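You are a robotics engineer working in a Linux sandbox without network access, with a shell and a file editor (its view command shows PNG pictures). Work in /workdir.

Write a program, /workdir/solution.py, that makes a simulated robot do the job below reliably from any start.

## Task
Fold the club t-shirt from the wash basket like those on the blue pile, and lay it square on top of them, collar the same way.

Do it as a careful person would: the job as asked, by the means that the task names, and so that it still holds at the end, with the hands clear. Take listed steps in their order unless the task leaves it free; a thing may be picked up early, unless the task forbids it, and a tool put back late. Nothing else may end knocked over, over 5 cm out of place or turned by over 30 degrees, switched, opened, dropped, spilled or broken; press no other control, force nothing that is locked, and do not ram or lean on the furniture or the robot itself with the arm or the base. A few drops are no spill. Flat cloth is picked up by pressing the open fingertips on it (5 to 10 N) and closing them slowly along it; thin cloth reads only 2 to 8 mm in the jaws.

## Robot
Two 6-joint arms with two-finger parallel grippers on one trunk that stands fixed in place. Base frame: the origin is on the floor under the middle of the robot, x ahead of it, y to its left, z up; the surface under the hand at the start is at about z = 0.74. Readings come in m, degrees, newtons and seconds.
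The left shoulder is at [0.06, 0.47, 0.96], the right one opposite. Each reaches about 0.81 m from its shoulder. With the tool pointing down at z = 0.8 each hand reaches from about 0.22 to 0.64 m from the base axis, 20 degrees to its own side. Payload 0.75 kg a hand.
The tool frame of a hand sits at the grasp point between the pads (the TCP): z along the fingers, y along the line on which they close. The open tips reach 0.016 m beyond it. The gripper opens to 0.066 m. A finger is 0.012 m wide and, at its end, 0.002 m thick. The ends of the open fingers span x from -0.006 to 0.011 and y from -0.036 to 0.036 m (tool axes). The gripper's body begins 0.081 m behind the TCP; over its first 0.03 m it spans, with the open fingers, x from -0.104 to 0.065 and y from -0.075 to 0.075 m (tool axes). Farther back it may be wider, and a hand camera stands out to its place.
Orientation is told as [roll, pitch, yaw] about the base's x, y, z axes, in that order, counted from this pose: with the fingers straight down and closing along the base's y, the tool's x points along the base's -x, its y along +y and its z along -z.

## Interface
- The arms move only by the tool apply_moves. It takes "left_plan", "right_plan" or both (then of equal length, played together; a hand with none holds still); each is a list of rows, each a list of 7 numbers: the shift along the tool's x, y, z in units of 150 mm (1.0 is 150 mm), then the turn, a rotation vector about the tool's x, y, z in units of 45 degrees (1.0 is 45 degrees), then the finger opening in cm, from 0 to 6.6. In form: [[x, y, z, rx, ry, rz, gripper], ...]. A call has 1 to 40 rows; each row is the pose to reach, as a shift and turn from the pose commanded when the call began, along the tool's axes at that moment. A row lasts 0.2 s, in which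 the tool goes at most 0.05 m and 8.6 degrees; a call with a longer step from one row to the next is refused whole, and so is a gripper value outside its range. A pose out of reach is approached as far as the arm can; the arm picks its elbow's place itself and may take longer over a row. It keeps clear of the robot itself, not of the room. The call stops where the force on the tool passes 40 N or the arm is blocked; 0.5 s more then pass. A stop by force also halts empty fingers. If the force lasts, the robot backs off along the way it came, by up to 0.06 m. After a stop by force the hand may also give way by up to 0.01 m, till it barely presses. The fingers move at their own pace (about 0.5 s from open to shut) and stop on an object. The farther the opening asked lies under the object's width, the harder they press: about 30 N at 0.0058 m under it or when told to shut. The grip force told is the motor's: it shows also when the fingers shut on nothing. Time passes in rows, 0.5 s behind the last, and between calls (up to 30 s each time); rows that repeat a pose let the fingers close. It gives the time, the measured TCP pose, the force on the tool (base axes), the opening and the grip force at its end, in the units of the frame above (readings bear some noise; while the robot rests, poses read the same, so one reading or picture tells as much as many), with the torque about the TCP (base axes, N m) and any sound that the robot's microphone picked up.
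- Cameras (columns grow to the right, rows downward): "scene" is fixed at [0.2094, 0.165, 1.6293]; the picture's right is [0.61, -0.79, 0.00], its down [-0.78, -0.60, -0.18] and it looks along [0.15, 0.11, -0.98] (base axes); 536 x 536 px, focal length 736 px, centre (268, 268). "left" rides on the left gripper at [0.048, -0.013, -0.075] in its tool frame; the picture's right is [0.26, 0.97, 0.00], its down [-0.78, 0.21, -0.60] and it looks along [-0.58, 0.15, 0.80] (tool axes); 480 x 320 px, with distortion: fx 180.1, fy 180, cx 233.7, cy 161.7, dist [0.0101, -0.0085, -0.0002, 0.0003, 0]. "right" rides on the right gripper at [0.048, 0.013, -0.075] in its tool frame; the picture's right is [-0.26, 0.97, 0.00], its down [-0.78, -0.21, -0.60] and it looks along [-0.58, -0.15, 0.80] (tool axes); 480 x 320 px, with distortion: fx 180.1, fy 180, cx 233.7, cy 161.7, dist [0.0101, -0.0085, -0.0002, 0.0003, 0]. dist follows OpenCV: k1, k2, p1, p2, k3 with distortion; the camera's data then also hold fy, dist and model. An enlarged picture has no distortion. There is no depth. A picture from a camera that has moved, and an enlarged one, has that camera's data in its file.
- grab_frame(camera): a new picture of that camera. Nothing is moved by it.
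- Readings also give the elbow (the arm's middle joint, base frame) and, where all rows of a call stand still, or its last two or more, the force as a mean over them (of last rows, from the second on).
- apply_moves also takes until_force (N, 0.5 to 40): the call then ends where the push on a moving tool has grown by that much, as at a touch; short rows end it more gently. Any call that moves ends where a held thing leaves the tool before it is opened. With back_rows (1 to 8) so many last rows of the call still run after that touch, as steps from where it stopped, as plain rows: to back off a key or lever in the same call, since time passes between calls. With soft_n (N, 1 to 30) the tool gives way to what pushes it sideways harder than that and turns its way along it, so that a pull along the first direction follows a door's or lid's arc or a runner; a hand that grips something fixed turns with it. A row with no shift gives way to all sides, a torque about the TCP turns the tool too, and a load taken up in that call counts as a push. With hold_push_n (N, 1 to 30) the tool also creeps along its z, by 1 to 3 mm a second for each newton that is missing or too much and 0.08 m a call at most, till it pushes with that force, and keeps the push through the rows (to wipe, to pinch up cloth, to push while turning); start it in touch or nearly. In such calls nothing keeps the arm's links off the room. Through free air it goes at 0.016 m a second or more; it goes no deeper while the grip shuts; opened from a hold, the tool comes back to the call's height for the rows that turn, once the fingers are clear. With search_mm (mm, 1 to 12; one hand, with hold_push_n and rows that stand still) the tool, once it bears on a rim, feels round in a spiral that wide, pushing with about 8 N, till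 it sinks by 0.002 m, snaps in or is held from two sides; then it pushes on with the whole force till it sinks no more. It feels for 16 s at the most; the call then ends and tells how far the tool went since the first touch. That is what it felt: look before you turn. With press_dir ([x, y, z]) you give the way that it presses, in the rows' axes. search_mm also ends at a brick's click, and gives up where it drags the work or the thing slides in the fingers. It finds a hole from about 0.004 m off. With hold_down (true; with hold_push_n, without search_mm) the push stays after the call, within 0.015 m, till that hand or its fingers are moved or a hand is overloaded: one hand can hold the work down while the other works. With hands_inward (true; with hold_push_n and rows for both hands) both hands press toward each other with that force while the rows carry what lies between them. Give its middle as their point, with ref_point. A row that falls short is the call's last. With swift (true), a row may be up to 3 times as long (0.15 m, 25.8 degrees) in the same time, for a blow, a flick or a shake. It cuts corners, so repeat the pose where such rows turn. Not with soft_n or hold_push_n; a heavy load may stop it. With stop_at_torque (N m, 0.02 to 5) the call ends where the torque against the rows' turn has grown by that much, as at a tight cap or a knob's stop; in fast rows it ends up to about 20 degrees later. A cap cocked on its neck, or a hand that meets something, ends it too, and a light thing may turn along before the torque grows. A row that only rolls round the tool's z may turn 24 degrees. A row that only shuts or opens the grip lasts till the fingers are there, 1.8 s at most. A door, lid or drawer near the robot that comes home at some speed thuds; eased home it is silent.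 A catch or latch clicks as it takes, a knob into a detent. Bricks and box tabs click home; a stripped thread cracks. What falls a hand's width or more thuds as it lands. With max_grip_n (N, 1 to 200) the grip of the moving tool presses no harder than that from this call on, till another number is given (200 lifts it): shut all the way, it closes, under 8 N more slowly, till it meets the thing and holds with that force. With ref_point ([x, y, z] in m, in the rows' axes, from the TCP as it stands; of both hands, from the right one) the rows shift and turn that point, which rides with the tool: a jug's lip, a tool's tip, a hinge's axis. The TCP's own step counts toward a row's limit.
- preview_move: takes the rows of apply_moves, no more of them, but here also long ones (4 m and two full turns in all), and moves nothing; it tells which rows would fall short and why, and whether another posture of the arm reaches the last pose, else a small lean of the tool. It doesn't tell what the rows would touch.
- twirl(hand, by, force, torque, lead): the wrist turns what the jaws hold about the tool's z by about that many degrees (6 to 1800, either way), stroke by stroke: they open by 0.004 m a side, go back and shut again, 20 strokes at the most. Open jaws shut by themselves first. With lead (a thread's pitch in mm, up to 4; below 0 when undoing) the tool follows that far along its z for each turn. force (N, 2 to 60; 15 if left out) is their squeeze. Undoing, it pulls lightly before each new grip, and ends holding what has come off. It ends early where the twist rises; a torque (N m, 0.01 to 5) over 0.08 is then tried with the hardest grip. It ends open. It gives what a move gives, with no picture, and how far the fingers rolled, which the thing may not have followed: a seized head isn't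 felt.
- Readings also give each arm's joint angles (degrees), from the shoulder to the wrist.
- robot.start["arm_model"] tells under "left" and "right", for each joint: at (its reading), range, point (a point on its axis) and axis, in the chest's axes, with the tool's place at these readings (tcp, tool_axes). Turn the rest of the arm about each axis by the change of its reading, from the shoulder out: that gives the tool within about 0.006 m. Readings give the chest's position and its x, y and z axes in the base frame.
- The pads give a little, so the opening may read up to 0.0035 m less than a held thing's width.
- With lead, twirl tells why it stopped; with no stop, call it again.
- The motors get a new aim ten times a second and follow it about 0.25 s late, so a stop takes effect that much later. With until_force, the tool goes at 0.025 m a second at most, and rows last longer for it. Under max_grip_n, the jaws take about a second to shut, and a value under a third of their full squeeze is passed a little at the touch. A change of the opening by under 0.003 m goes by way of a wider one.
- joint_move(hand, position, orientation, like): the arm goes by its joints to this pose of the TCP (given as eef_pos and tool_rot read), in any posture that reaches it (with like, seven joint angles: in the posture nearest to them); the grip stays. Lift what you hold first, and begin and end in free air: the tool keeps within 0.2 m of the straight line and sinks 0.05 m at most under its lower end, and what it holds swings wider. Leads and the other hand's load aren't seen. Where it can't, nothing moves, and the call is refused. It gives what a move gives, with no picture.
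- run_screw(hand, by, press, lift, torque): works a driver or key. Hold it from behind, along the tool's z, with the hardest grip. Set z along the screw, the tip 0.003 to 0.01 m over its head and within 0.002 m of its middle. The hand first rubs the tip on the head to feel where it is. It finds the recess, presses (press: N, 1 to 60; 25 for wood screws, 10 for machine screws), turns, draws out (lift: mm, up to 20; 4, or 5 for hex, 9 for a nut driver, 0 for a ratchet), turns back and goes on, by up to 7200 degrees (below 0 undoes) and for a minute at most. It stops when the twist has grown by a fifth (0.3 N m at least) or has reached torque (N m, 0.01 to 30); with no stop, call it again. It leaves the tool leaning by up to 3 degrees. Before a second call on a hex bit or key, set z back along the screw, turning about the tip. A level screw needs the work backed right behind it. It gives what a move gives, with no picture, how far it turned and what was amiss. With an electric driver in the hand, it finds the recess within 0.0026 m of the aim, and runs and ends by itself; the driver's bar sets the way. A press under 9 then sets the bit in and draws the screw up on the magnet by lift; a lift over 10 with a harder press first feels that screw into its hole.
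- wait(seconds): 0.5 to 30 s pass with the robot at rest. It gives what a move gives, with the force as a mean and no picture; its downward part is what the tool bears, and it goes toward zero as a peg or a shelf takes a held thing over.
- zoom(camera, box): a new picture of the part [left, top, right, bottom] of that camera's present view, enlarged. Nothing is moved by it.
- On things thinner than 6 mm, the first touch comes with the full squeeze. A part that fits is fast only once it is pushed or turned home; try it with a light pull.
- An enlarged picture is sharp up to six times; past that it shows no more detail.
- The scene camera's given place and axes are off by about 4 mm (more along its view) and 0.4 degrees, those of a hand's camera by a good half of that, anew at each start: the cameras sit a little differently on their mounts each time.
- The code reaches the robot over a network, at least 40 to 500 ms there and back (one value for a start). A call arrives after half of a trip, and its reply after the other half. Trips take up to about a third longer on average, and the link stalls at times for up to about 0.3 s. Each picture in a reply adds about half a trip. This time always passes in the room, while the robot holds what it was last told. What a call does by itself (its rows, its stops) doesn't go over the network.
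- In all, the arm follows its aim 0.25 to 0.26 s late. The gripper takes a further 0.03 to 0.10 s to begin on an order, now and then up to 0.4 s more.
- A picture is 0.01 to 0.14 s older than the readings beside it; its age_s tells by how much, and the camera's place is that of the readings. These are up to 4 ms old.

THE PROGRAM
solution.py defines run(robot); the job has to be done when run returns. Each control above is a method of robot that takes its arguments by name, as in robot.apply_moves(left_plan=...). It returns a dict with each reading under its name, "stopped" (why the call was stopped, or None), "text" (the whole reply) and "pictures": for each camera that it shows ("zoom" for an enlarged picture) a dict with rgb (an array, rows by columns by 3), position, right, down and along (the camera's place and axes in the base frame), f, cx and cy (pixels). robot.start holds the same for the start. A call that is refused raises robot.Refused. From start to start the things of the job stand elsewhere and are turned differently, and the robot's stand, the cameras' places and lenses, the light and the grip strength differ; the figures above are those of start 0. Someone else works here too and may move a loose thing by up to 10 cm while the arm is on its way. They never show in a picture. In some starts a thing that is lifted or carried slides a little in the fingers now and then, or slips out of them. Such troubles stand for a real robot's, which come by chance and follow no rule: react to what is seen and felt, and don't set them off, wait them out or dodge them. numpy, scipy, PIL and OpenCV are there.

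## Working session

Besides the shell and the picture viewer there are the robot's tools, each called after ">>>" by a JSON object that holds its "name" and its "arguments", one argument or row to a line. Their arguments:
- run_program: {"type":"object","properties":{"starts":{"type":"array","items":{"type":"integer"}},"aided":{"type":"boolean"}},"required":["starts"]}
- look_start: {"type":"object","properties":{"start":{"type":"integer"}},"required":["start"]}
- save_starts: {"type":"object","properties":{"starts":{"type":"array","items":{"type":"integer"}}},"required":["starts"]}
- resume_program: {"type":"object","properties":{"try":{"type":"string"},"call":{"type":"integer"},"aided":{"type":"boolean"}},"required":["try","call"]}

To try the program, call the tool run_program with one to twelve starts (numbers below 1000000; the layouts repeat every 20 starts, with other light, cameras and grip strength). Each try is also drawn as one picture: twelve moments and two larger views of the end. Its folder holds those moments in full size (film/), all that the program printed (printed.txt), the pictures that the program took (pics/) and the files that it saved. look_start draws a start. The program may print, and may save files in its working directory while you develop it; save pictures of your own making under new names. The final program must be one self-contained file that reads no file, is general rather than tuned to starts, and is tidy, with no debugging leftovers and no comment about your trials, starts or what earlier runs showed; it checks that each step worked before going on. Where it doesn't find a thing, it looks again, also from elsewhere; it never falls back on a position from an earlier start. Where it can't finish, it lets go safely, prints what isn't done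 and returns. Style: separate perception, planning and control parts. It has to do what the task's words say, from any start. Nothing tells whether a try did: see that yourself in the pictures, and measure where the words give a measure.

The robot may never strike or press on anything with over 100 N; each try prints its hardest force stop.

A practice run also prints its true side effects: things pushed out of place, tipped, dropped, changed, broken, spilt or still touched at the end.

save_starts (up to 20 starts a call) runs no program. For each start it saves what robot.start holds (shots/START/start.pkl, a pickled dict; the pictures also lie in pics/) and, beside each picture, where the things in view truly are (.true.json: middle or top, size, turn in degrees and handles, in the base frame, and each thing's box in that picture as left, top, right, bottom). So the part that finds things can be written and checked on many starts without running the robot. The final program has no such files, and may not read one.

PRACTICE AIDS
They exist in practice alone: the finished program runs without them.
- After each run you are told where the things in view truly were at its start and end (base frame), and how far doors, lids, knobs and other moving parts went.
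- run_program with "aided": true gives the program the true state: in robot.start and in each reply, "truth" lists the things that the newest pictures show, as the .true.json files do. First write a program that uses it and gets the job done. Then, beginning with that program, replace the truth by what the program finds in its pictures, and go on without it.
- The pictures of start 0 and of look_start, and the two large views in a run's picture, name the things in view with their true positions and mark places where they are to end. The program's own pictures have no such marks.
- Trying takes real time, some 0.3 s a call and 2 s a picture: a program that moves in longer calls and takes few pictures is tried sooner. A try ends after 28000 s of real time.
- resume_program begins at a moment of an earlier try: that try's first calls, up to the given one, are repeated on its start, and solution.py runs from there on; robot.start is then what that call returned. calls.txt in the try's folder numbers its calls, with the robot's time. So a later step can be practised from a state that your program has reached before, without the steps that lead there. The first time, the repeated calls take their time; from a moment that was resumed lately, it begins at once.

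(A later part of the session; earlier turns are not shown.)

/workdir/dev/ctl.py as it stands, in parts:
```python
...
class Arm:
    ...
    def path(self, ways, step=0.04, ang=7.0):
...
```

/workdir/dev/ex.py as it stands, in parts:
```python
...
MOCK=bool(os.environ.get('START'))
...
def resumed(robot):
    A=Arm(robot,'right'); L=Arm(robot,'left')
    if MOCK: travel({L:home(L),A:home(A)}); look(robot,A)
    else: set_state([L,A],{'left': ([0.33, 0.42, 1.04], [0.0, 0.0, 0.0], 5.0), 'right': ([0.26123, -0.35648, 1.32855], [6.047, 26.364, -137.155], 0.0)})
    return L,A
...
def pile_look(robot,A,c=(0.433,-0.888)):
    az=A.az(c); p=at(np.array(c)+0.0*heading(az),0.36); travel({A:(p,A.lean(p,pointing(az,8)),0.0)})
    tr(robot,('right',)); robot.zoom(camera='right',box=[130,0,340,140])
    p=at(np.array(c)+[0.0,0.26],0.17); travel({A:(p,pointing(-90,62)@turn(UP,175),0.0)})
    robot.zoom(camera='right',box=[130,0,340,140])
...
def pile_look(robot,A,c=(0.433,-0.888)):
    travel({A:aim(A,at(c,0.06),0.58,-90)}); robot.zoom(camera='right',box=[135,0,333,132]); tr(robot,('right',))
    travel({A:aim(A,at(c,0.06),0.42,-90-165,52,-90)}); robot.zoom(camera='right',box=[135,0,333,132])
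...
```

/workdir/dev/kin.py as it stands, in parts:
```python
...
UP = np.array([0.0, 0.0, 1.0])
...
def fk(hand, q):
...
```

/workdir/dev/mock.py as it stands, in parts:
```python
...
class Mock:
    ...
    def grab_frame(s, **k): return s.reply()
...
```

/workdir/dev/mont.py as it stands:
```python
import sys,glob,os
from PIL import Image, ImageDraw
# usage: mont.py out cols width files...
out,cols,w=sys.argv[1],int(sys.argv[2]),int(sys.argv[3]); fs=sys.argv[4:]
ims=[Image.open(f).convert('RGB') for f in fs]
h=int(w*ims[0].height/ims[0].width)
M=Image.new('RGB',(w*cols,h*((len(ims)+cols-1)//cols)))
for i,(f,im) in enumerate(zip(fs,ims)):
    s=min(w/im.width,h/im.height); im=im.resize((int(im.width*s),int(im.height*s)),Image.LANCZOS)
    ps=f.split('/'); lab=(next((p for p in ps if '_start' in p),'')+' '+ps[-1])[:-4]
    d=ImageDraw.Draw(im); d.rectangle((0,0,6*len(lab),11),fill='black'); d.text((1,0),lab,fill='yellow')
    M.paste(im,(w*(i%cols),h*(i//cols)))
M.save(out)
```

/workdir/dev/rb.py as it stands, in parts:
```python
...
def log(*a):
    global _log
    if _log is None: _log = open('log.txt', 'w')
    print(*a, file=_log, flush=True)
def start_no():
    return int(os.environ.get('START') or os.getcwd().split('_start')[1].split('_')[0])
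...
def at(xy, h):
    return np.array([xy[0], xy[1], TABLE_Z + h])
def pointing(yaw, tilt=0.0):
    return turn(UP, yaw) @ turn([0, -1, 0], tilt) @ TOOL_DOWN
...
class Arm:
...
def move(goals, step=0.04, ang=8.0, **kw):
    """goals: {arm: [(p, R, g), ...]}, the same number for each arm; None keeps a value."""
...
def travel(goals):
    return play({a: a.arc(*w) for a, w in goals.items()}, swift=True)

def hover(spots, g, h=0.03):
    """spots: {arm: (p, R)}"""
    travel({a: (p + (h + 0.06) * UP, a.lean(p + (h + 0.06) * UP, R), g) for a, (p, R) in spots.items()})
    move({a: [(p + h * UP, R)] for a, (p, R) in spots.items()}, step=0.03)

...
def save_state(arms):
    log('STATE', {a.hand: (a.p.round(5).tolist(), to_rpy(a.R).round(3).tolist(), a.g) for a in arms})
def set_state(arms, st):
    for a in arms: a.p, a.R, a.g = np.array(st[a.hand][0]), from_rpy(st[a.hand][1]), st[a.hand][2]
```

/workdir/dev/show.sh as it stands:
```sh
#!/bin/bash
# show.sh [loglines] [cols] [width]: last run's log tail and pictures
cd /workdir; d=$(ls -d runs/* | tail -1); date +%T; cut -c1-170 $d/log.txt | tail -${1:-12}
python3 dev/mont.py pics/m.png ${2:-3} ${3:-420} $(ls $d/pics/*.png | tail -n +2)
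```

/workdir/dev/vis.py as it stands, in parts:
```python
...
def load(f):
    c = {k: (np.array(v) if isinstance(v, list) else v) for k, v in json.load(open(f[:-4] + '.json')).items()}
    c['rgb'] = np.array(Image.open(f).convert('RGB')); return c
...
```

View /workdir/pics/m.png

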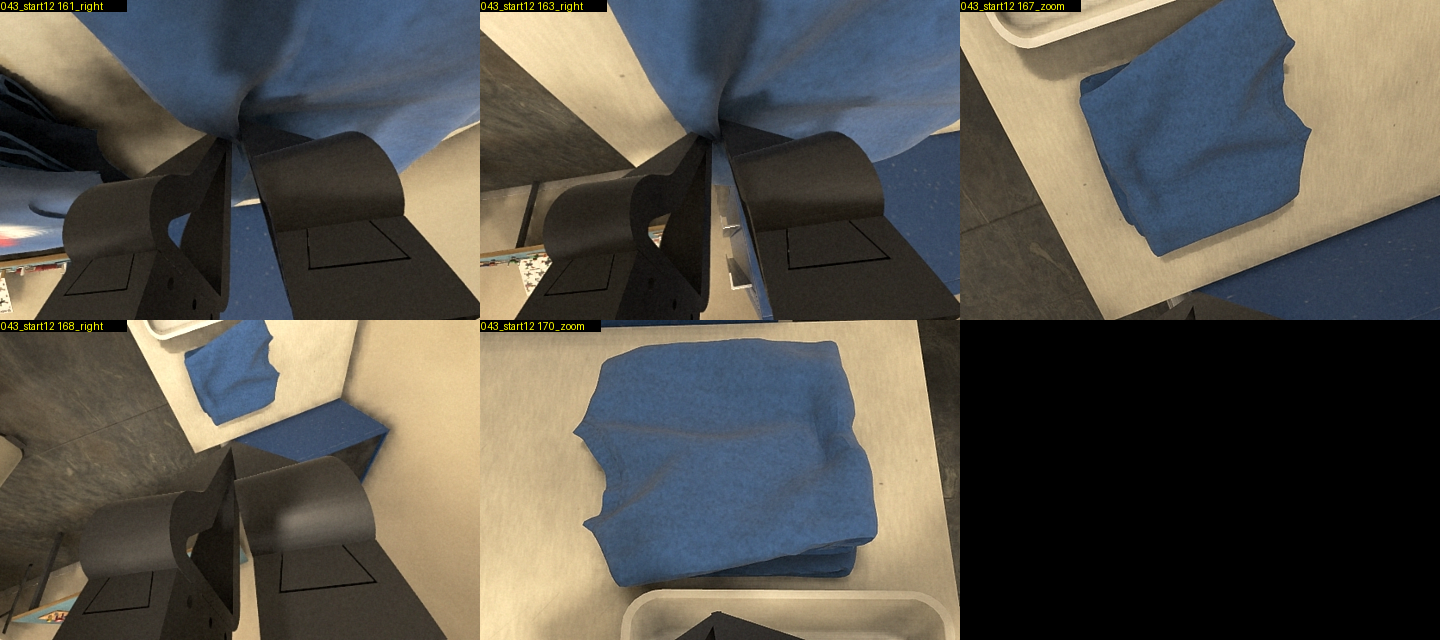

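```bash
cd /workdir
tail -1 runs/043_start12/calls.txt; cat > solution.py <<'E'
import sys; sys.path.insert(0,'/workdir/dev')
from ex import *
def run(robot):
    L,A=resumed(robot)
    if not MOCK: set_state([A],{'right': ([0.4339, -0.6199, 1.01176], [18.329, 49.567, 113.52], 0.0)})
    for i,c in enumerate(([0.495,-0.876],[0.43,-0.887],[0.37,-0.895])):
        p=at(c,0.042+0.028); R=pointing(9)
        hover({A:(p,R)},2.0,0.04); lag=A.pos-A.p
        move({A:[(p-lag-0.004*UP,)]},step=0.02)
        move({A:[(None,None,6.6),(A.p+0.08*UP,)]})
    pile_look(robot,A); save_state([L,A])
E
python3 -W ignore dev/mock.py 12
```

```text
132 276.9 s zoom
12 ok 26
```

>>> {"name": "resume_program", "arguments": {
  "try": "043_start12",
  "call": 132,
  "aided": true
}}

```text
start 12: the program ran to its end; ended at 303 s after 17 calls; force stops 0; side effects: none; picture: runs/044_start12/film.png
truly, at the start (base frame, m): blue club t-shirt middle [0.43, -0.129, 0.776], its own corners (two of the hem, then the upper outer ends) [[0.413, -0.168, 0.746], [0.409, -0.109, 0.745], [0.379, -0.053, 0.745], [0.48, -0.166, 0.745]], the middle of its top edge [0.428, -0.065, 0.769], 20% lying open; wash basket middle [0.421, -0.13, 0.77], turned -75.0 degrees
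truly, at the end (base frame, m): blue club t-shirt middle [0.426, -0.886, 0.792], its own corners (two of the hem, then the upper outer ends) [[0.519, -0.942, 0.791], [0.507, -0.811, 0.792], [0.478, -0.873, 0.794], [0.48, -0.866, 0.797]], the middle of its top edge [0.534, -0.861, 0.783], 33% lying open; wash basket middle [0.392, -0.627, 0.77], turned -91.0 degrees; folded blue t-shirt middle [0.432, -0.888, 0.771], turned -89.0 degrees; folded blue t-shirt middle [0.431, -0.885, 0.75], turned -91.0 degrees
```

```bash
cd /workdir && dev/show.sh 50 3 480
```

```text
00:44:25
279.3 r [ 0.495 -0.876  0.91 ] e[ -2   1 -20] F[0 0 0] tilt 4 gap 20.1 t1 
280.7 r [ 0.495 -0.876  0.85 ] e[ -4   4 -16] F[-3  3  0] tilt 1 gap 20.1 t1 
281.9 r [ 0.499 -0.88   0.822] e[ -3   4 -15] F[-3  3  0] tilt 1 gap 20.1 t4 
284.6 r [ 0.499 -0.88   0.902] e[ -4   6 -31] F[ 2 -2  0] tilt 5 gap 65.6 t16 
285.7 r [ 0.43  -0.887  0.91 ] e[ -2   1 -24] F[ 2 -4  0] tilt 0 gap 20.2 t1 
287.2 r [ 0.43  -0.887  0.85 ] e[-1  1 -8] F[0 0 2] tilt 0 gap 20.2 t1 
288.4 r [ 0.43  -0.888  0.814] e[ 0  1 -8] F[ 0 -1  2] tilt 0 gap 20.2 t4 
290.4 r [ 0.43  -0.888  0.894] e[ -5   6 -30] F[ 0  0 -1] tilt 0 gap 65.5 t15 
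291.9 r [ 0.37  -0.895  0.91 ] e[ -2   3 -21] F[ 2 -3  0] tilt 0 gap 20.2 t1 
293.3 r [ 0.37  -0.895  0.85 ] e[ 0  1 -9] F[1 0 1] tilt 0 gap 20.2 t1 
294.5 r [ 0.37  -0.896  0.815] e[  0   2 -10] F[ 1 -1  0] tilt 0 gap 20.2 t3 
296.5 r [ 0.37  -0.896  0.895] e[ -3   7 -28] F[0 1 0] tilt 0 gap 65.6 t13 
298.5 r [ 0.324 -0.74   1.266] e[  1 -10 -20] F[0 0 0] tilt 20 gap 0.0 t1 
 corners [[0.519, -0.942, 0.791], [0.507, -0.811, 0.792], [0.478, -0.873, 0.794], [0.48, -0.866, 0.797]] neck [0.534, -0.861, 0.783] open 0.33 top 0.812
302.6 r [ 0.434 -0.62   1.012] e[-2  0 -6] F[0 0 0] tilt 52 gap 0.0 t2 
STATE {'left': ([0.33, 0.42, 1.04], [0.0, 0.0, 0.0], 5.0), 'right': ([0.4339, -0.6199, 1.01176], [18.329, 49.567, 113.52], 0.0)}
```

View /workdir/pics/m.png

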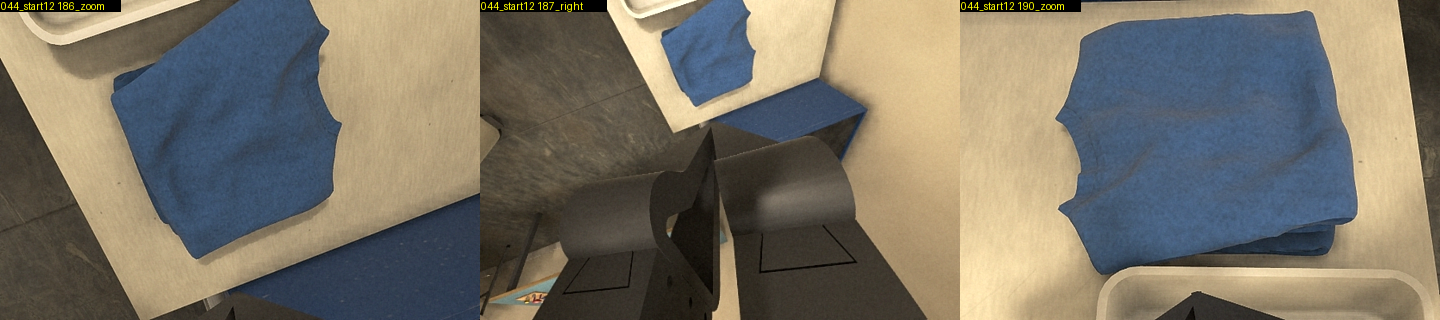

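```bash
cd /workdir
python3 dev/mont.py pics/m.png 5 300 $(for s in $(seq 0 19); do echo shots/$s/pics/000_scene.png; done); cat shots/0/pics/000_scene.true.json | head -c 1500; python3 - <<'E'
import pickle
s=pickle.load(open('shots/0/start.pkl','rb'))
for k,p in s['pictures'].items(): print(k,{a:(type(b).__name__ if a=='rgb' else b) for a,b in p.items()})
E
```

```text
{"time_s": 0.0, "things": [{"name": "blue club t-shirt", "centre": [0.428, 0.219, 0.776], "corners": [[0.378, 0.129, 0.761], [0.523, 0.181, 0.785], [0.419, 0.321, 0.757], [0.32, 0.261, 0.747]], "top_z": 0.845, "own_corners": [[0.397, 0.19, 0.746], [0.416, 0.246, 0.745], [0.411, 0.309, 0.745], [0.458, 0.166, 0.745]], "lies_open": 0.19, "neck": [0.451, 0.279, 0.769], "box": [254, 160, 425, 313]}, {"name": "wash basket", "centre": [0.419, 0.222, 0.77], "size": [0.25, 0.23, 0.06], "yaw": -99.0, "tilt": 0, "foot_top_z": [0.74, 0.8], "box": [199, 99, 482, 376]}]}scene {'position': array([0.2094, 0.165 , 1.6293]), 'right': array([ 0.6107, -0.7919,  0.    ]), 'down': array([-0.7782, -0.6001, -0.185 ]), 'along': array([ 0.1465,  0.113 , -0.9827]), 'f': 736.3, 'cx': 268.0, 'cy': 268.0, 'age_s': 0.089, 'rgb': 'ndarray'}
right {'position': array([0.2409, 0.0013, 1.1188]), 'right': array([ 0.2474,  0.9686, -0.0255]), 'down': array([ 0.7852, -0.185 ,  0.591 ]), 'along': array([ 0.5676, -0.1662, -0.8063]), 'f': 180.1, 'cx': 233.7, 'cy': 161.7, 'fy': 180.0, 'dist': array([ 0.0101, -0.0085, -0.0002,  0.0003,  0.    ]), 'model': 'radial', 'age_s': 0.028, 'rgb': 'ndarray'}
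left {'position': array([0.3351, 0.3782, 1.1506]), 'right': array([-0.2561,  0.9666,  0.0097]), 'down': array([0.7876, 0.2028, 0.5819]), 'along': array([ 0.5605,  0.1567, -0.8133]), 'f': 180.1, 'cx': 233.7, 'cy': 161.7, 'fy': 180.0, 'dist': array([ 0.0101, -0.0085, -0.0002,  0.0003,  0.    ]), 'model': 'radial', 'age_s': 0.036, 'rgb': 'ndarray'}
```

View /workdir/pics/m.png

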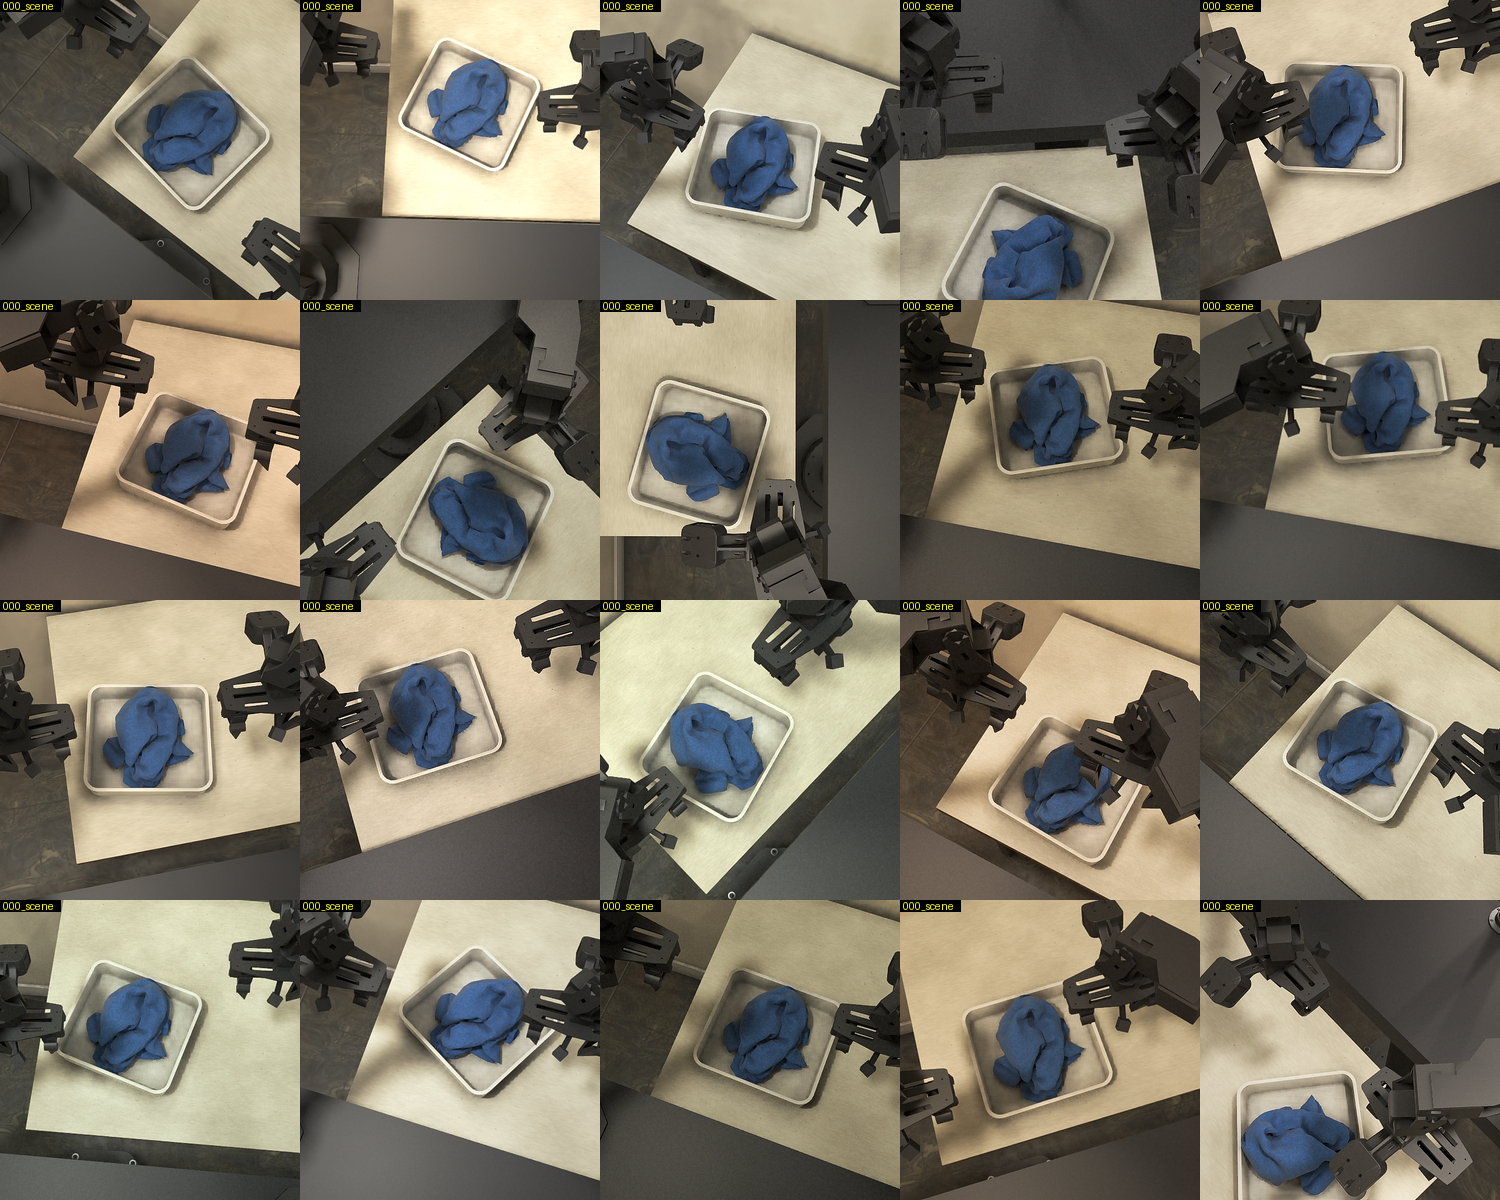

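```bash
cd /workdir && cat > solution.py <<'E'
import sys, json; sys.path.insert(0,'/workdir/dev')
from ex import *
def g(robot,cam):
    r=robot.grab_frame(camera=cam); log('TRUTH',json.dumps(r.get('truth')))
def run(robot):
    A=Arm(robot,'right'); L=Arm(robot,'left')
    travel({L:(at([0.25,0.60],0.33),pointing(30),0.0),A:(*fk('right',[-25,-18,0,54,0,117,168]),0.0)})
    g(robot,'scene'); g(robot,'right')
    for az,w in ((-25,98),(35,98),(35,119)):
        travel({A:(*fk('right',[az,-18,0,54,0,w,168]),0.0)}); g(robot,'right')
    if start_no()%20 in (0,1):
        travel({L:(at([0.66,0.25],0.05),pointing(-20,25),0.0),A:(at([0.5,-0.2],0.05),pointing(0),0.0)})
        for o in (0,3.4,5.0):
            move({L:[(None,None,o)],A:[(None,None,o)]}); g(robot,'left'); g(robot,'right')
E
python3 -W ignore dev/mock.py $(seq 0 19)
```

```text
0 ok 11
1 ok 12
2 ok 6
3 ok 6
4 ok 6
5 ok 6
6 ok 6
7 ok 6
8 ok 6
9 ok 6
10 ok 6
11 ok 6
12 ok 6
13 ok 6
14 ok 6
15 ok 6
16 ok 6
17 ok 6
18 ok 6
19 ok 6
```

>>> {"name": "run_program", "arguments": {
  "starts": [100,101,102,103,104,105,106,107,108,109,110,111],
  "aided": true
}}

```text
start 100: the program ran to its end; ended at 16 s after 19 calls; force stops 0; side effects: none; picture: runs/045_start100/film.png
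truly, at the start (base frame, m): blue club t-shirt middle [0.428, 0.219, 0.776], its own corners (two of the hem, then the upper outer ends) [[0.397, 0.19, 0.746], [0.416, 0.246, 0.745], [0.411, 0.309, 0.745], [0.458, 0.166, 0.745]], the middle of its top edge [0.451, 0.279, 0.769], 19% lying open; wash basket middle [0.419, 0.222, 0.77], turned -99.0 degrees
truly, at the end (base frame, m): blue club t-shirt middle [0.428, 0.219, 0.776], its own corners (two of the hem, then the upper outer ends) [[0.397, 0.19, 0.746], [0.416, 0.246, 0.745], [0.411, 0.309, 0.745], [0.458, 0.166, 0.745]], the middle of its top edge [0.451, 0.279, 0.769], 19% lying open; wash basket middle [0.419, 0.222, 0.77], turned -99.0 degrees

start 101: the program ran to its end; ended at 12 s after 19 calls; force stops 0; side effects: none; picture: runs/045_start101/film.png
truly, at the start (base frame, m): blue club t-shirt middle [0.445, 0.147, 0.776], its own corners (two of the hem, then the upper outer ends) [[0.407, 0.127, 0.746], [0.441, 0.176, 0.745], [0.453, 0.238, 0.745], [0.46, 0.087, 0.745]], the middle of its top edge [0.483, 0.198, 0.769], 20% lying open; wash basket middle [0.437, 0.152, 0.77], turned -115.0 degrees
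truly, at the end (base frame, m): blue club t-shirt middle [0.445, 0.147, 0.776], its own corners (two of the hem, then the upper outer ends) [[0.407, 0.127, 0.746], [0.441, 0.176, 0.745], [0.453, 0.238, 0.745], [0.46, 0.087, 0.745]], the middle of its top edge [0.483, 0.198, 0.769], 20% lying open; wash basket middle [0.437, 0.152, 0.77], turned -115.0 degrees

start 102: the program ran to its end; ended at 8 s after 9 calls; force stops 0; side effects: none; picture: runs/045_start102/film.png
truly, at the start (base frame, m): blue club t-shirt middle [0.466, -0.097, 0.776], its own corners (two of the hem, then the upper outer ends) [[0.449, -0.137, 0.746], [0.445, -0.078, 0.745], [0.414, -0.022, 0.745], [0.515, -0.134, 0.745]], the middle of its top edge [0.463, -0.033, 0.769], 20% lying open; wash basket middle [0.456, -0.099, 0.77], turned -75.0 degrees
truly, at the end (base frame, m): blue club t-shirt middle [0.466, -0.097, 0.776], its own corners (two of the hem, then the upper outer ends) [[0.449, -0.137, 0.746], [0.445, -0.078, 0.745], [0.414, -0.022, 0.745], [0.515, -0.134, 0.745]], the middle of its top edge [0.463, -0.033, 0.769], 20% lying open

start 103: the program ran to its end; ended at 6 s after 9 calls; force stops 0; side effects: none; picture: runs/045_start103/film.png
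truly, at the start (base frame, m): blue club t-shirt middle [0.437, -0.105, 0.776], its own corners (two of the hem, then the upper outer ends) [[0.398, -0.122, 0.746], [0.435, -0.076, 0.745], [0.45, -0.014, 0.745], [0.449, -0.165, 0.745]], the middle of its top edge [0.478, -0.055, 0.769], 20% lying open; wash basket middle [0.429, -0.099, 0.77], turned -118.0 degrees
truly, at the end (base frame, m): blue club t-shirt middle [0.437, -0.105, 0.776], its own corners (two of the hem, then the upper outer ends) [[0.398, -0.122, 0.746], [0.435, -0.076, 0.745], [0.45, -0.014, 0.745], [0.449, -0.165, 0.745]], the middle of its top edge [0.478, -0.055, 0.769], 20% lying open

start 104: the program ran to its end; ended at 7 s after 9 calls; force stops 0; side effects: none; picture: runs/045_start104/film.png
truly, at the start (base frame, m): blue club t-shirt middle [0.426, -0.02, 0.776], its own corners (two of the hem, then the upper outer ends) [[0.389, -0.041, 0.746], [0.421, 0.009, 0.745], [0.43, 0.072, 0.745], [0.443, -0.079, 0.745]], the middle of its top edge [0.462, 0.033, 0.769], 19% lying open; wash basket middle [0.417, -0.015, 0.77], turned -112.0 degrees
truly, at the end (base frame, m): blue club t-shirt middle [0.426, -0.02, 0.776], its own corners (two of the hem, then the upper outer ends) [[0.389, -0.041, 0.746], [0.421, 0.009, 0.745], [0.43, 0.072, 0.745], [0.443, -0.079, 0.745]], the middle of its top edge [0.462, 0.033, 0.769], 19% lying open

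start 105: the program ran to its end; ended at 7 s after 9 calls; force stops 0; side effects: none; picture: runs/045_start105/film.png
truly, at the start (base frame, m): blue club t-shirt middle [0.411, 0.015, 0.776], its own corners (two of the hem, then the upper outer ends) [[0.379, -0.013, 0.746], [0.4, 0.042, 0.745], [0.397, 0.105, 0.745], [0.439, -0.04, 0.745]], the middle of its top edge [0.436, 0.074, 0.769], 20% lying open; wash basket middle [0.402, 0.018, 0.77], turned -101.0 degrees
truly, at the end (base frame, m): blue club t-shirt middle [0.411, 0.015, 0.776], its own corners (two of the hem, then the upper outer ends) [[0.379, -0.013, 0.746], [0.4, 0.042, 0.745], [0.397, 0.105, 0.745], [0.439, -0.04, 0.745]], the middle of its top edge [0.436, 0.074, 0.769], 20% lying open

start 106: the program ran to its end; ended at 8 s after 9 calls; force stops 0; side effects: none; picture: runs/045_start106/film.png
truly, at the start (base frame, m): blue club t-shirt middle [0.43, -0.076, 0.776], its own corners (two of the hem, then the upper outer ends) [[0.417, -0.117, 0.746], [0.407, -0.058, 0.745], [0.371, -0.006, 0.745], [0.483, -0.107, 0.745]], the middle of its top edge [0.421, -0.012, 0.769], 20% lying open; wash basket middle [0.421, -0.078, 0.77], turned -69.0 degrees
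truly, at the end (base frame, m): blue club t-shirt middle [0.43, -0.076, 0.776], its own corners (two of the hem, then the upper outer ends) [[0.417, -0.117, 0.746], [0.407, -0.058, 0.745], [0.371, -0.006, 0.745], [0.483, -0.107, 0.745]], the middle of its top edge [0.421, -0.012, 0.769], 20% lying open

start 107: the program ran to its end; ended at 8 s after 9 calls; force stops 0; side effects: none; picture: runs/045_start107/film.png
truly, at the start (base frame, m): blue club t-shirt middle [0.439, -0.087, 0.776], its own corners (two of the hem, then the upper outer ends) [[0.404, -0.111, 0.746], [0.431, -0.059, 0.745], [0.433, 0.005, 0.745], [0.462, -0.143, 0.745]], the middle of its top edge [0.469, -0.03, 0.769], 20% lying open; wash basket middle [0.43, -0.083, 0.77], turned -106.0 degrees
truly, at the end (base frame, m): blue club t-shirt middle [0.439, -0.087, 0.776], its own corners (two of the hem, then the upper outer ends) [[0.404, -0.111, 0.746], [0.431, -0.059, 0.745], [0.433, 0.005, 0.745], [0.462, -0.143, 0.745]], the middle of its top edge [0.469, -0.03, 0.769], 20% lying open

start 108: the program ran to its end; ended at 7 s after 9 calls; force stops 0; side effects: none; picture: runs/045_start108/film.png
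truly, at the start (base frame, m): blue club t-shirt middle [0.451, 0.123, 0.776], its own corners (two of the hem, then the upper outer ends) [[0.437, 0.082, 0.746], [0.428, 0.141, 0.745], [0.393, 0.194, 0.745], [0.503, 0.09, 0.745]], the middle of its top edge [0.443, 0.186, 0.769], 20% lying open; wash basket middle [0.441, 0.121, 0.77], turned -71.0 degrees
truly, at the end (base frame, m): blue club t-shirt middle [0.451, 0.123, 0.776], its own corners (two of the hem, then the upper outer ends) [[0.437, 0.082, 0.746], [0.428, 0.141, 0.745], [0.393, 0.194, 0.745], [0.503, 0.09, 0.745]], the middle of its top edge [0.443, 0.186, 0.769], 20% lying open

start 109: the program ran to its end; ended at 7 s after 9 calls; force stops 0; side effects: none; picture: runs/045_start109/film.png
truly, at the start (base frame, m): blue club t-shirt middle [0.454, 0.03, 0.776], its own corners (two of the hem, then the upper outer ends) [[0.437, -0.009, 0.746], [0.433, 0.05, 0.745], [0.402, 0.106, 0.745], [0.503, -0.007, 0.745]], the middle of its top edge [0.451, 0.094, 0.769], 20% lying open; wash basket middle [0.445, 0.029, 0.77], turned -75.0 degrees
truly, at the end (base frame, m): blue club t-shirt middle [0.454, 0.03, 0.776], its own corners (two of the hem, then the upper outer ends) [[0.437, -0.009, 0.746], [0.433, 0.05, 0.745], [0.402, 0.106, 0.745], [0.503, -0.007, 0.745]], the middle of its top edge [0.451, 0.094, 0.769], 20% lying open

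start 110: the program ran to its end; ended at 9 s after 9 calls; force stops 0; side effects: none; picture: runs/045_start110/film.png
truly, at the start (base frame, m): blue club t-shirt middle [0.462, 0.105, 0.776], its own corners (two of the hem, then the upper outer ends) [[0.43, 0.077, 0.746], [0.451, 0.132, 0.745], [0.448, 0.195, 0.745], [0.491, 0.051, 0.745]], the middle of its top edge [0.487, 0.164, 0.769], 20% lying open; wash basket middle [0.453, 0.108, 0.77], turned -100.0 degrees
truly, at the end (base frame, m): blue club t-shirt middle [0.462, 0.105, 0.776], its own corners (two of the hem, then the upper outer ends) [[0.43, 0.077, 0.746], [0.451, 0.132, 0.745], [0.448, 0.195, 0.745], [0.491, 0.051, 0.745]], the middle of its top edge [0.487, 0.164, 0.769], 20% lying open

start 111: the program ran to its end; ended at 7 s after 9 calls; force stops 0; side effects: none; picture: runs/045_start111/film.png
truly, at the start (base frame, m): blue club t-shirt middle [0.414, -0.072, 0.776], its own corners (two of the hem, then the upper outer ends) [[0.387, -0.105, 0.746], [0.398, -0.047, 0.745], [0.384, 0.015, 0.745], [0.451, -0.12, 0.745]], the middle of its top edge [0.428, -0.009, 0.769], 20% lying open; wash basket middle [0.404, -0.07, 0.77], turned -90.0 degrees
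truly, at the end (base frame, m): blue club t-shirt middle [0.414, -0.072, 0.776], its own corners (two of the hem, then the upper outer ends) [[0.387, -0.105, 0.746], [0.398, -0.047, 0.745], [0.384, 0.015, 0.745], [0.451, -0.12, 0.745]], the middle of its top edge [0.428, -0.009, 0.769], 20% lying open
```

>>> {"name": "run_program", "arguments": {
  "starts": [112,113,114,115,116,117,118,119],
  "aided": true
}}

```text
start 112: the program ran to its end; ended at 10 s after 9 calls; force stops 0; side effects: none; picture: runs/046_start112/film.png
truly, at the start (base frame, m): blue club t-shirt middle [0.43, -0.129, 0.776], its own corners (two of the hem, then the upper outer ends) [[0.413, -0.168, 0.746], [0.409, -0.109, 0.745], [0.379, -0.053, 0.745], [0.48, -0.166, 0.745]], the middle of its top edge [0.428, -0.065, 0.769], 20% lying open; wash basket middle [0.421, -0.13, 0.77], turned -75.0 degrees
truly, at the end (base frame, m): blue club t-shirt middle [0.43, -0.129, 0.776], its own corners (two of the hem, then the upper outer ends) [[0.413, -0.168, 0.746], [0.409, -0.109, 0.745], [0.379, -0.053, 0.745], [0.48, -0.166, 0.745]], the middle of its top edge [0.428, -0.065, 0.769], 20% lying open

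start 113: the program ran to its end; ended at 7 s after 9 calls; force stops 0; side effects: none; picture: runs/046_start113/film.png
truly, at the start (base frame, m): blue club t-shirt middle [0.398, -0.041, 0.776], its own corners (two of the hem, then the upper outer ends) [[0.369, -0.072, 0.746], [0.384, -0.015, 0.745], [0.373, 0.048, 0.745], [0.433, -0.091, 0.745]], the middle of its top edge [0.415, 0.021, 0.769], 20% lying open; wash basket middle [0.388, -0.039, 0.77], turned -94.0 degrees
truly, at the end (base frame, m): blue club t-shirt middle [0.398, -0.041, 0.776], its own corners (two of the hem, then the upper outer ends) [[0.369, -0.072, 0.746], [0.384, -0.015, 0.745], [0.373, 0.048, 0.745], [0.433, -0.091, 0.745]], the middle of its top edge [0.415, 0.021, 0.769], 20% lying open

start 114: the program ran to its end; ended at 9 s after 9 calls; force stops 0; side effects: none; picture: runs/046_start114/film.png
truly, at the start (base frame, m): blue club t-shirt middle [0.421, -0.035, 0.776], its own corners (two of the hem, then the upper outer ends) [[0.4, -0.072, 0.746], [0.402, -0.013, 0.745], [0.378, 0.046, 0.745], [0.466, -0.077, 0.745]], the middle of its top edge [0.425, 0.029, 0.769], 20% lying open; wash basket middle [0.411, -0.035, 0.77], turned -82.0 degrees
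truly, at the end (base frame, m): blue club t-shirt middle [0.421, -0.035, 0.776], its own corners (two of the hem, then the upper outer ends) [[0.4, -0.072, 0.746], [0.402, -0.013, 0.745], [0.378, 0.046, 0.745], [0.466, -0.077, 0.745]], the middle of its top edge [0.425, 0.029, 0.769], 20% lying open

start 115: the program ran to its end; ended at 8 s after 9 calls; force stops 0; side effects: none; picture: runs/046_start115/film.png
truly, at the start (base frame, m): blue club t-shirt middle [0.472, -0.11, 0.776], its own corners (two of the hem, then the upper outer ends) [[0.437, -0.134, 0.746], [0.465, -0.082, 0.745], [0.47, -0.019, 0.745], [0.494, -0.168, 0.745]], the middle of its top edge [0.505, -0.055, 0.769], 19% lying open; wash basket middle [0.464, -0.106, 0.77], turned -108.0 degrees
truly, at the end (base frame, m): blue club t-shirt middle [0.472, -0.11, 0.776], its own corners (two of the hem, then the upper outer ends) [[0.437, -0.134, 0.746], [0.465, -0.082, 0.745], [0.47, -0.019, 0.745], [0.494, -0.168, 0.745]], the middle of its top edge [0.505, -0.055, 0.769], 19% lying open

start 116: the program ran to its end; ended at 7 s after 9 calls; force stops 0; side effects: none; picture: runs/046_start116/film.png
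truly, at the start (base frame, m): blue club t-shirt middle [0.432, 0.124, 0.776], its own corners (two of the hem, then the upper outer ends) [[0.392, 0.109, 0.746], [0.431, 0.153, 0.745], [0.45, 0.214, 0.745], [0.44, 0.063, 0.745]], the middle of its top edge [0.476, 0.171, 0.769], 20% lying open; wash basket middle [0.424, 0.13, 0.77], turned -121.0 degrees
truly, at the end (base frame, m): blue club t-shirt middle [0.432, 0.124, 0.776], its own corners (two of the hem, then the upper outer ends) [[0.392, 0.109, 0.746], [0.431, 0.153, 0.745], [0.45, 0.214, 0.745], [0.44, 0.063, 0.745]], the middle of its top edge [0.476, 0.171, 0.769], 20% lying open

start 117: the program ran to its end; ended at 8 s after 9 calls; force stops 0; side effects: none; picture: runs/046_start117/film.png
truly, at the start (base frame, m): blue club t-shirt middle [0.396, 0.149, 0.776], its own corners (two of the hem, then the upper outer ends) [[0.368, 0.116, 0.746], [0.381, 0.174, 0.745], [0.368, 0.236, 0.745], [0.432, 0.099, 0.745]], the middle of its top edge [0.411, 0.211, 0.769], 20% lying open; wash basket middle [0.386, 0.15, 0.77], turned -92.0 degrees
truly, at the end (base frame, m): blue club t-shirt middle [0.396, 0.149, 0.776], its own corners (two of the hem, then the upper outer ends) [[0.368, 0.116, 0.746], [0.381, 0.174, 0.745], [0.368, 0.236, 0.745], [0.432, 0.099, 0.745]], the middle of its top edge [0.411, 0.211, 0.769], 20% lying open

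start 118: the program ran to its end; ended at 9 s after 9 calls; force stops 0; side effects: none; picture: runs/046_start118/film.png
truly, at the start (base frame, m): blue club t-shirt middle [0.409, -0.151, 0.776], its own corners (two of the hem, then the upper outer ends) [[0.384, -0.185, 0.746], [0.393, -0.127, 0.745], [0.377, -0.065, 0.745], [0.448, -0.198, 0.745]], the middle of its top edge [0.421, -0.088, 0.769], 20% lying open; wash basket middle [0.4, -0.15, 0.77], turned -89.0 degrees
truly, at the end (base frame, m): blue club t-shirt middle [0.409, -0.151, 0.776], its own corners (two of the hem, then the upper outer ends) [[0.384, -0.185, 0.746], [0.393, -0.127, 0.745], [0.377, -0.065, 0.745], [0.448, -0.198, 0.745]], the middle of its top edge [0.421, -0.088, 0.769], 20% lying open

start 119: the program ran to its end; ended at 7 s after 9 calls; force stops 0; side effects: none; picture: runs/046_start119/film.png
truly, at the start (base frame, m): blue club t-shirt middle [0.467, 0.067, 0.776], its own corners (two of the hem, then the upper outer ends) [[0.427, 0.054, 0.746], [0.468, 0.096, 0.745], [0.49, 0.156, 0.745], [0.472, 0.006, 0.745]], the middle of its top edge [0.513, 0.112, 0.769], 20% lying open; wash basket middle [0.46, 0.073, 0.77], turned -124.0 degrees
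truly, at the end (base frame, m): blue club t-shirt middle [0.467, 0.067, 0.776], its own corners (two of the hem, then the upper outer ends) [[0.427, 0.054, 0.746], [0.468, 0.096, 0.745], [0.49, 0.156, 0.745], [0.472, 0.006, 0.745]], the middle of its top edge [0.513, 0.112, 0.769], 20% lying open
```

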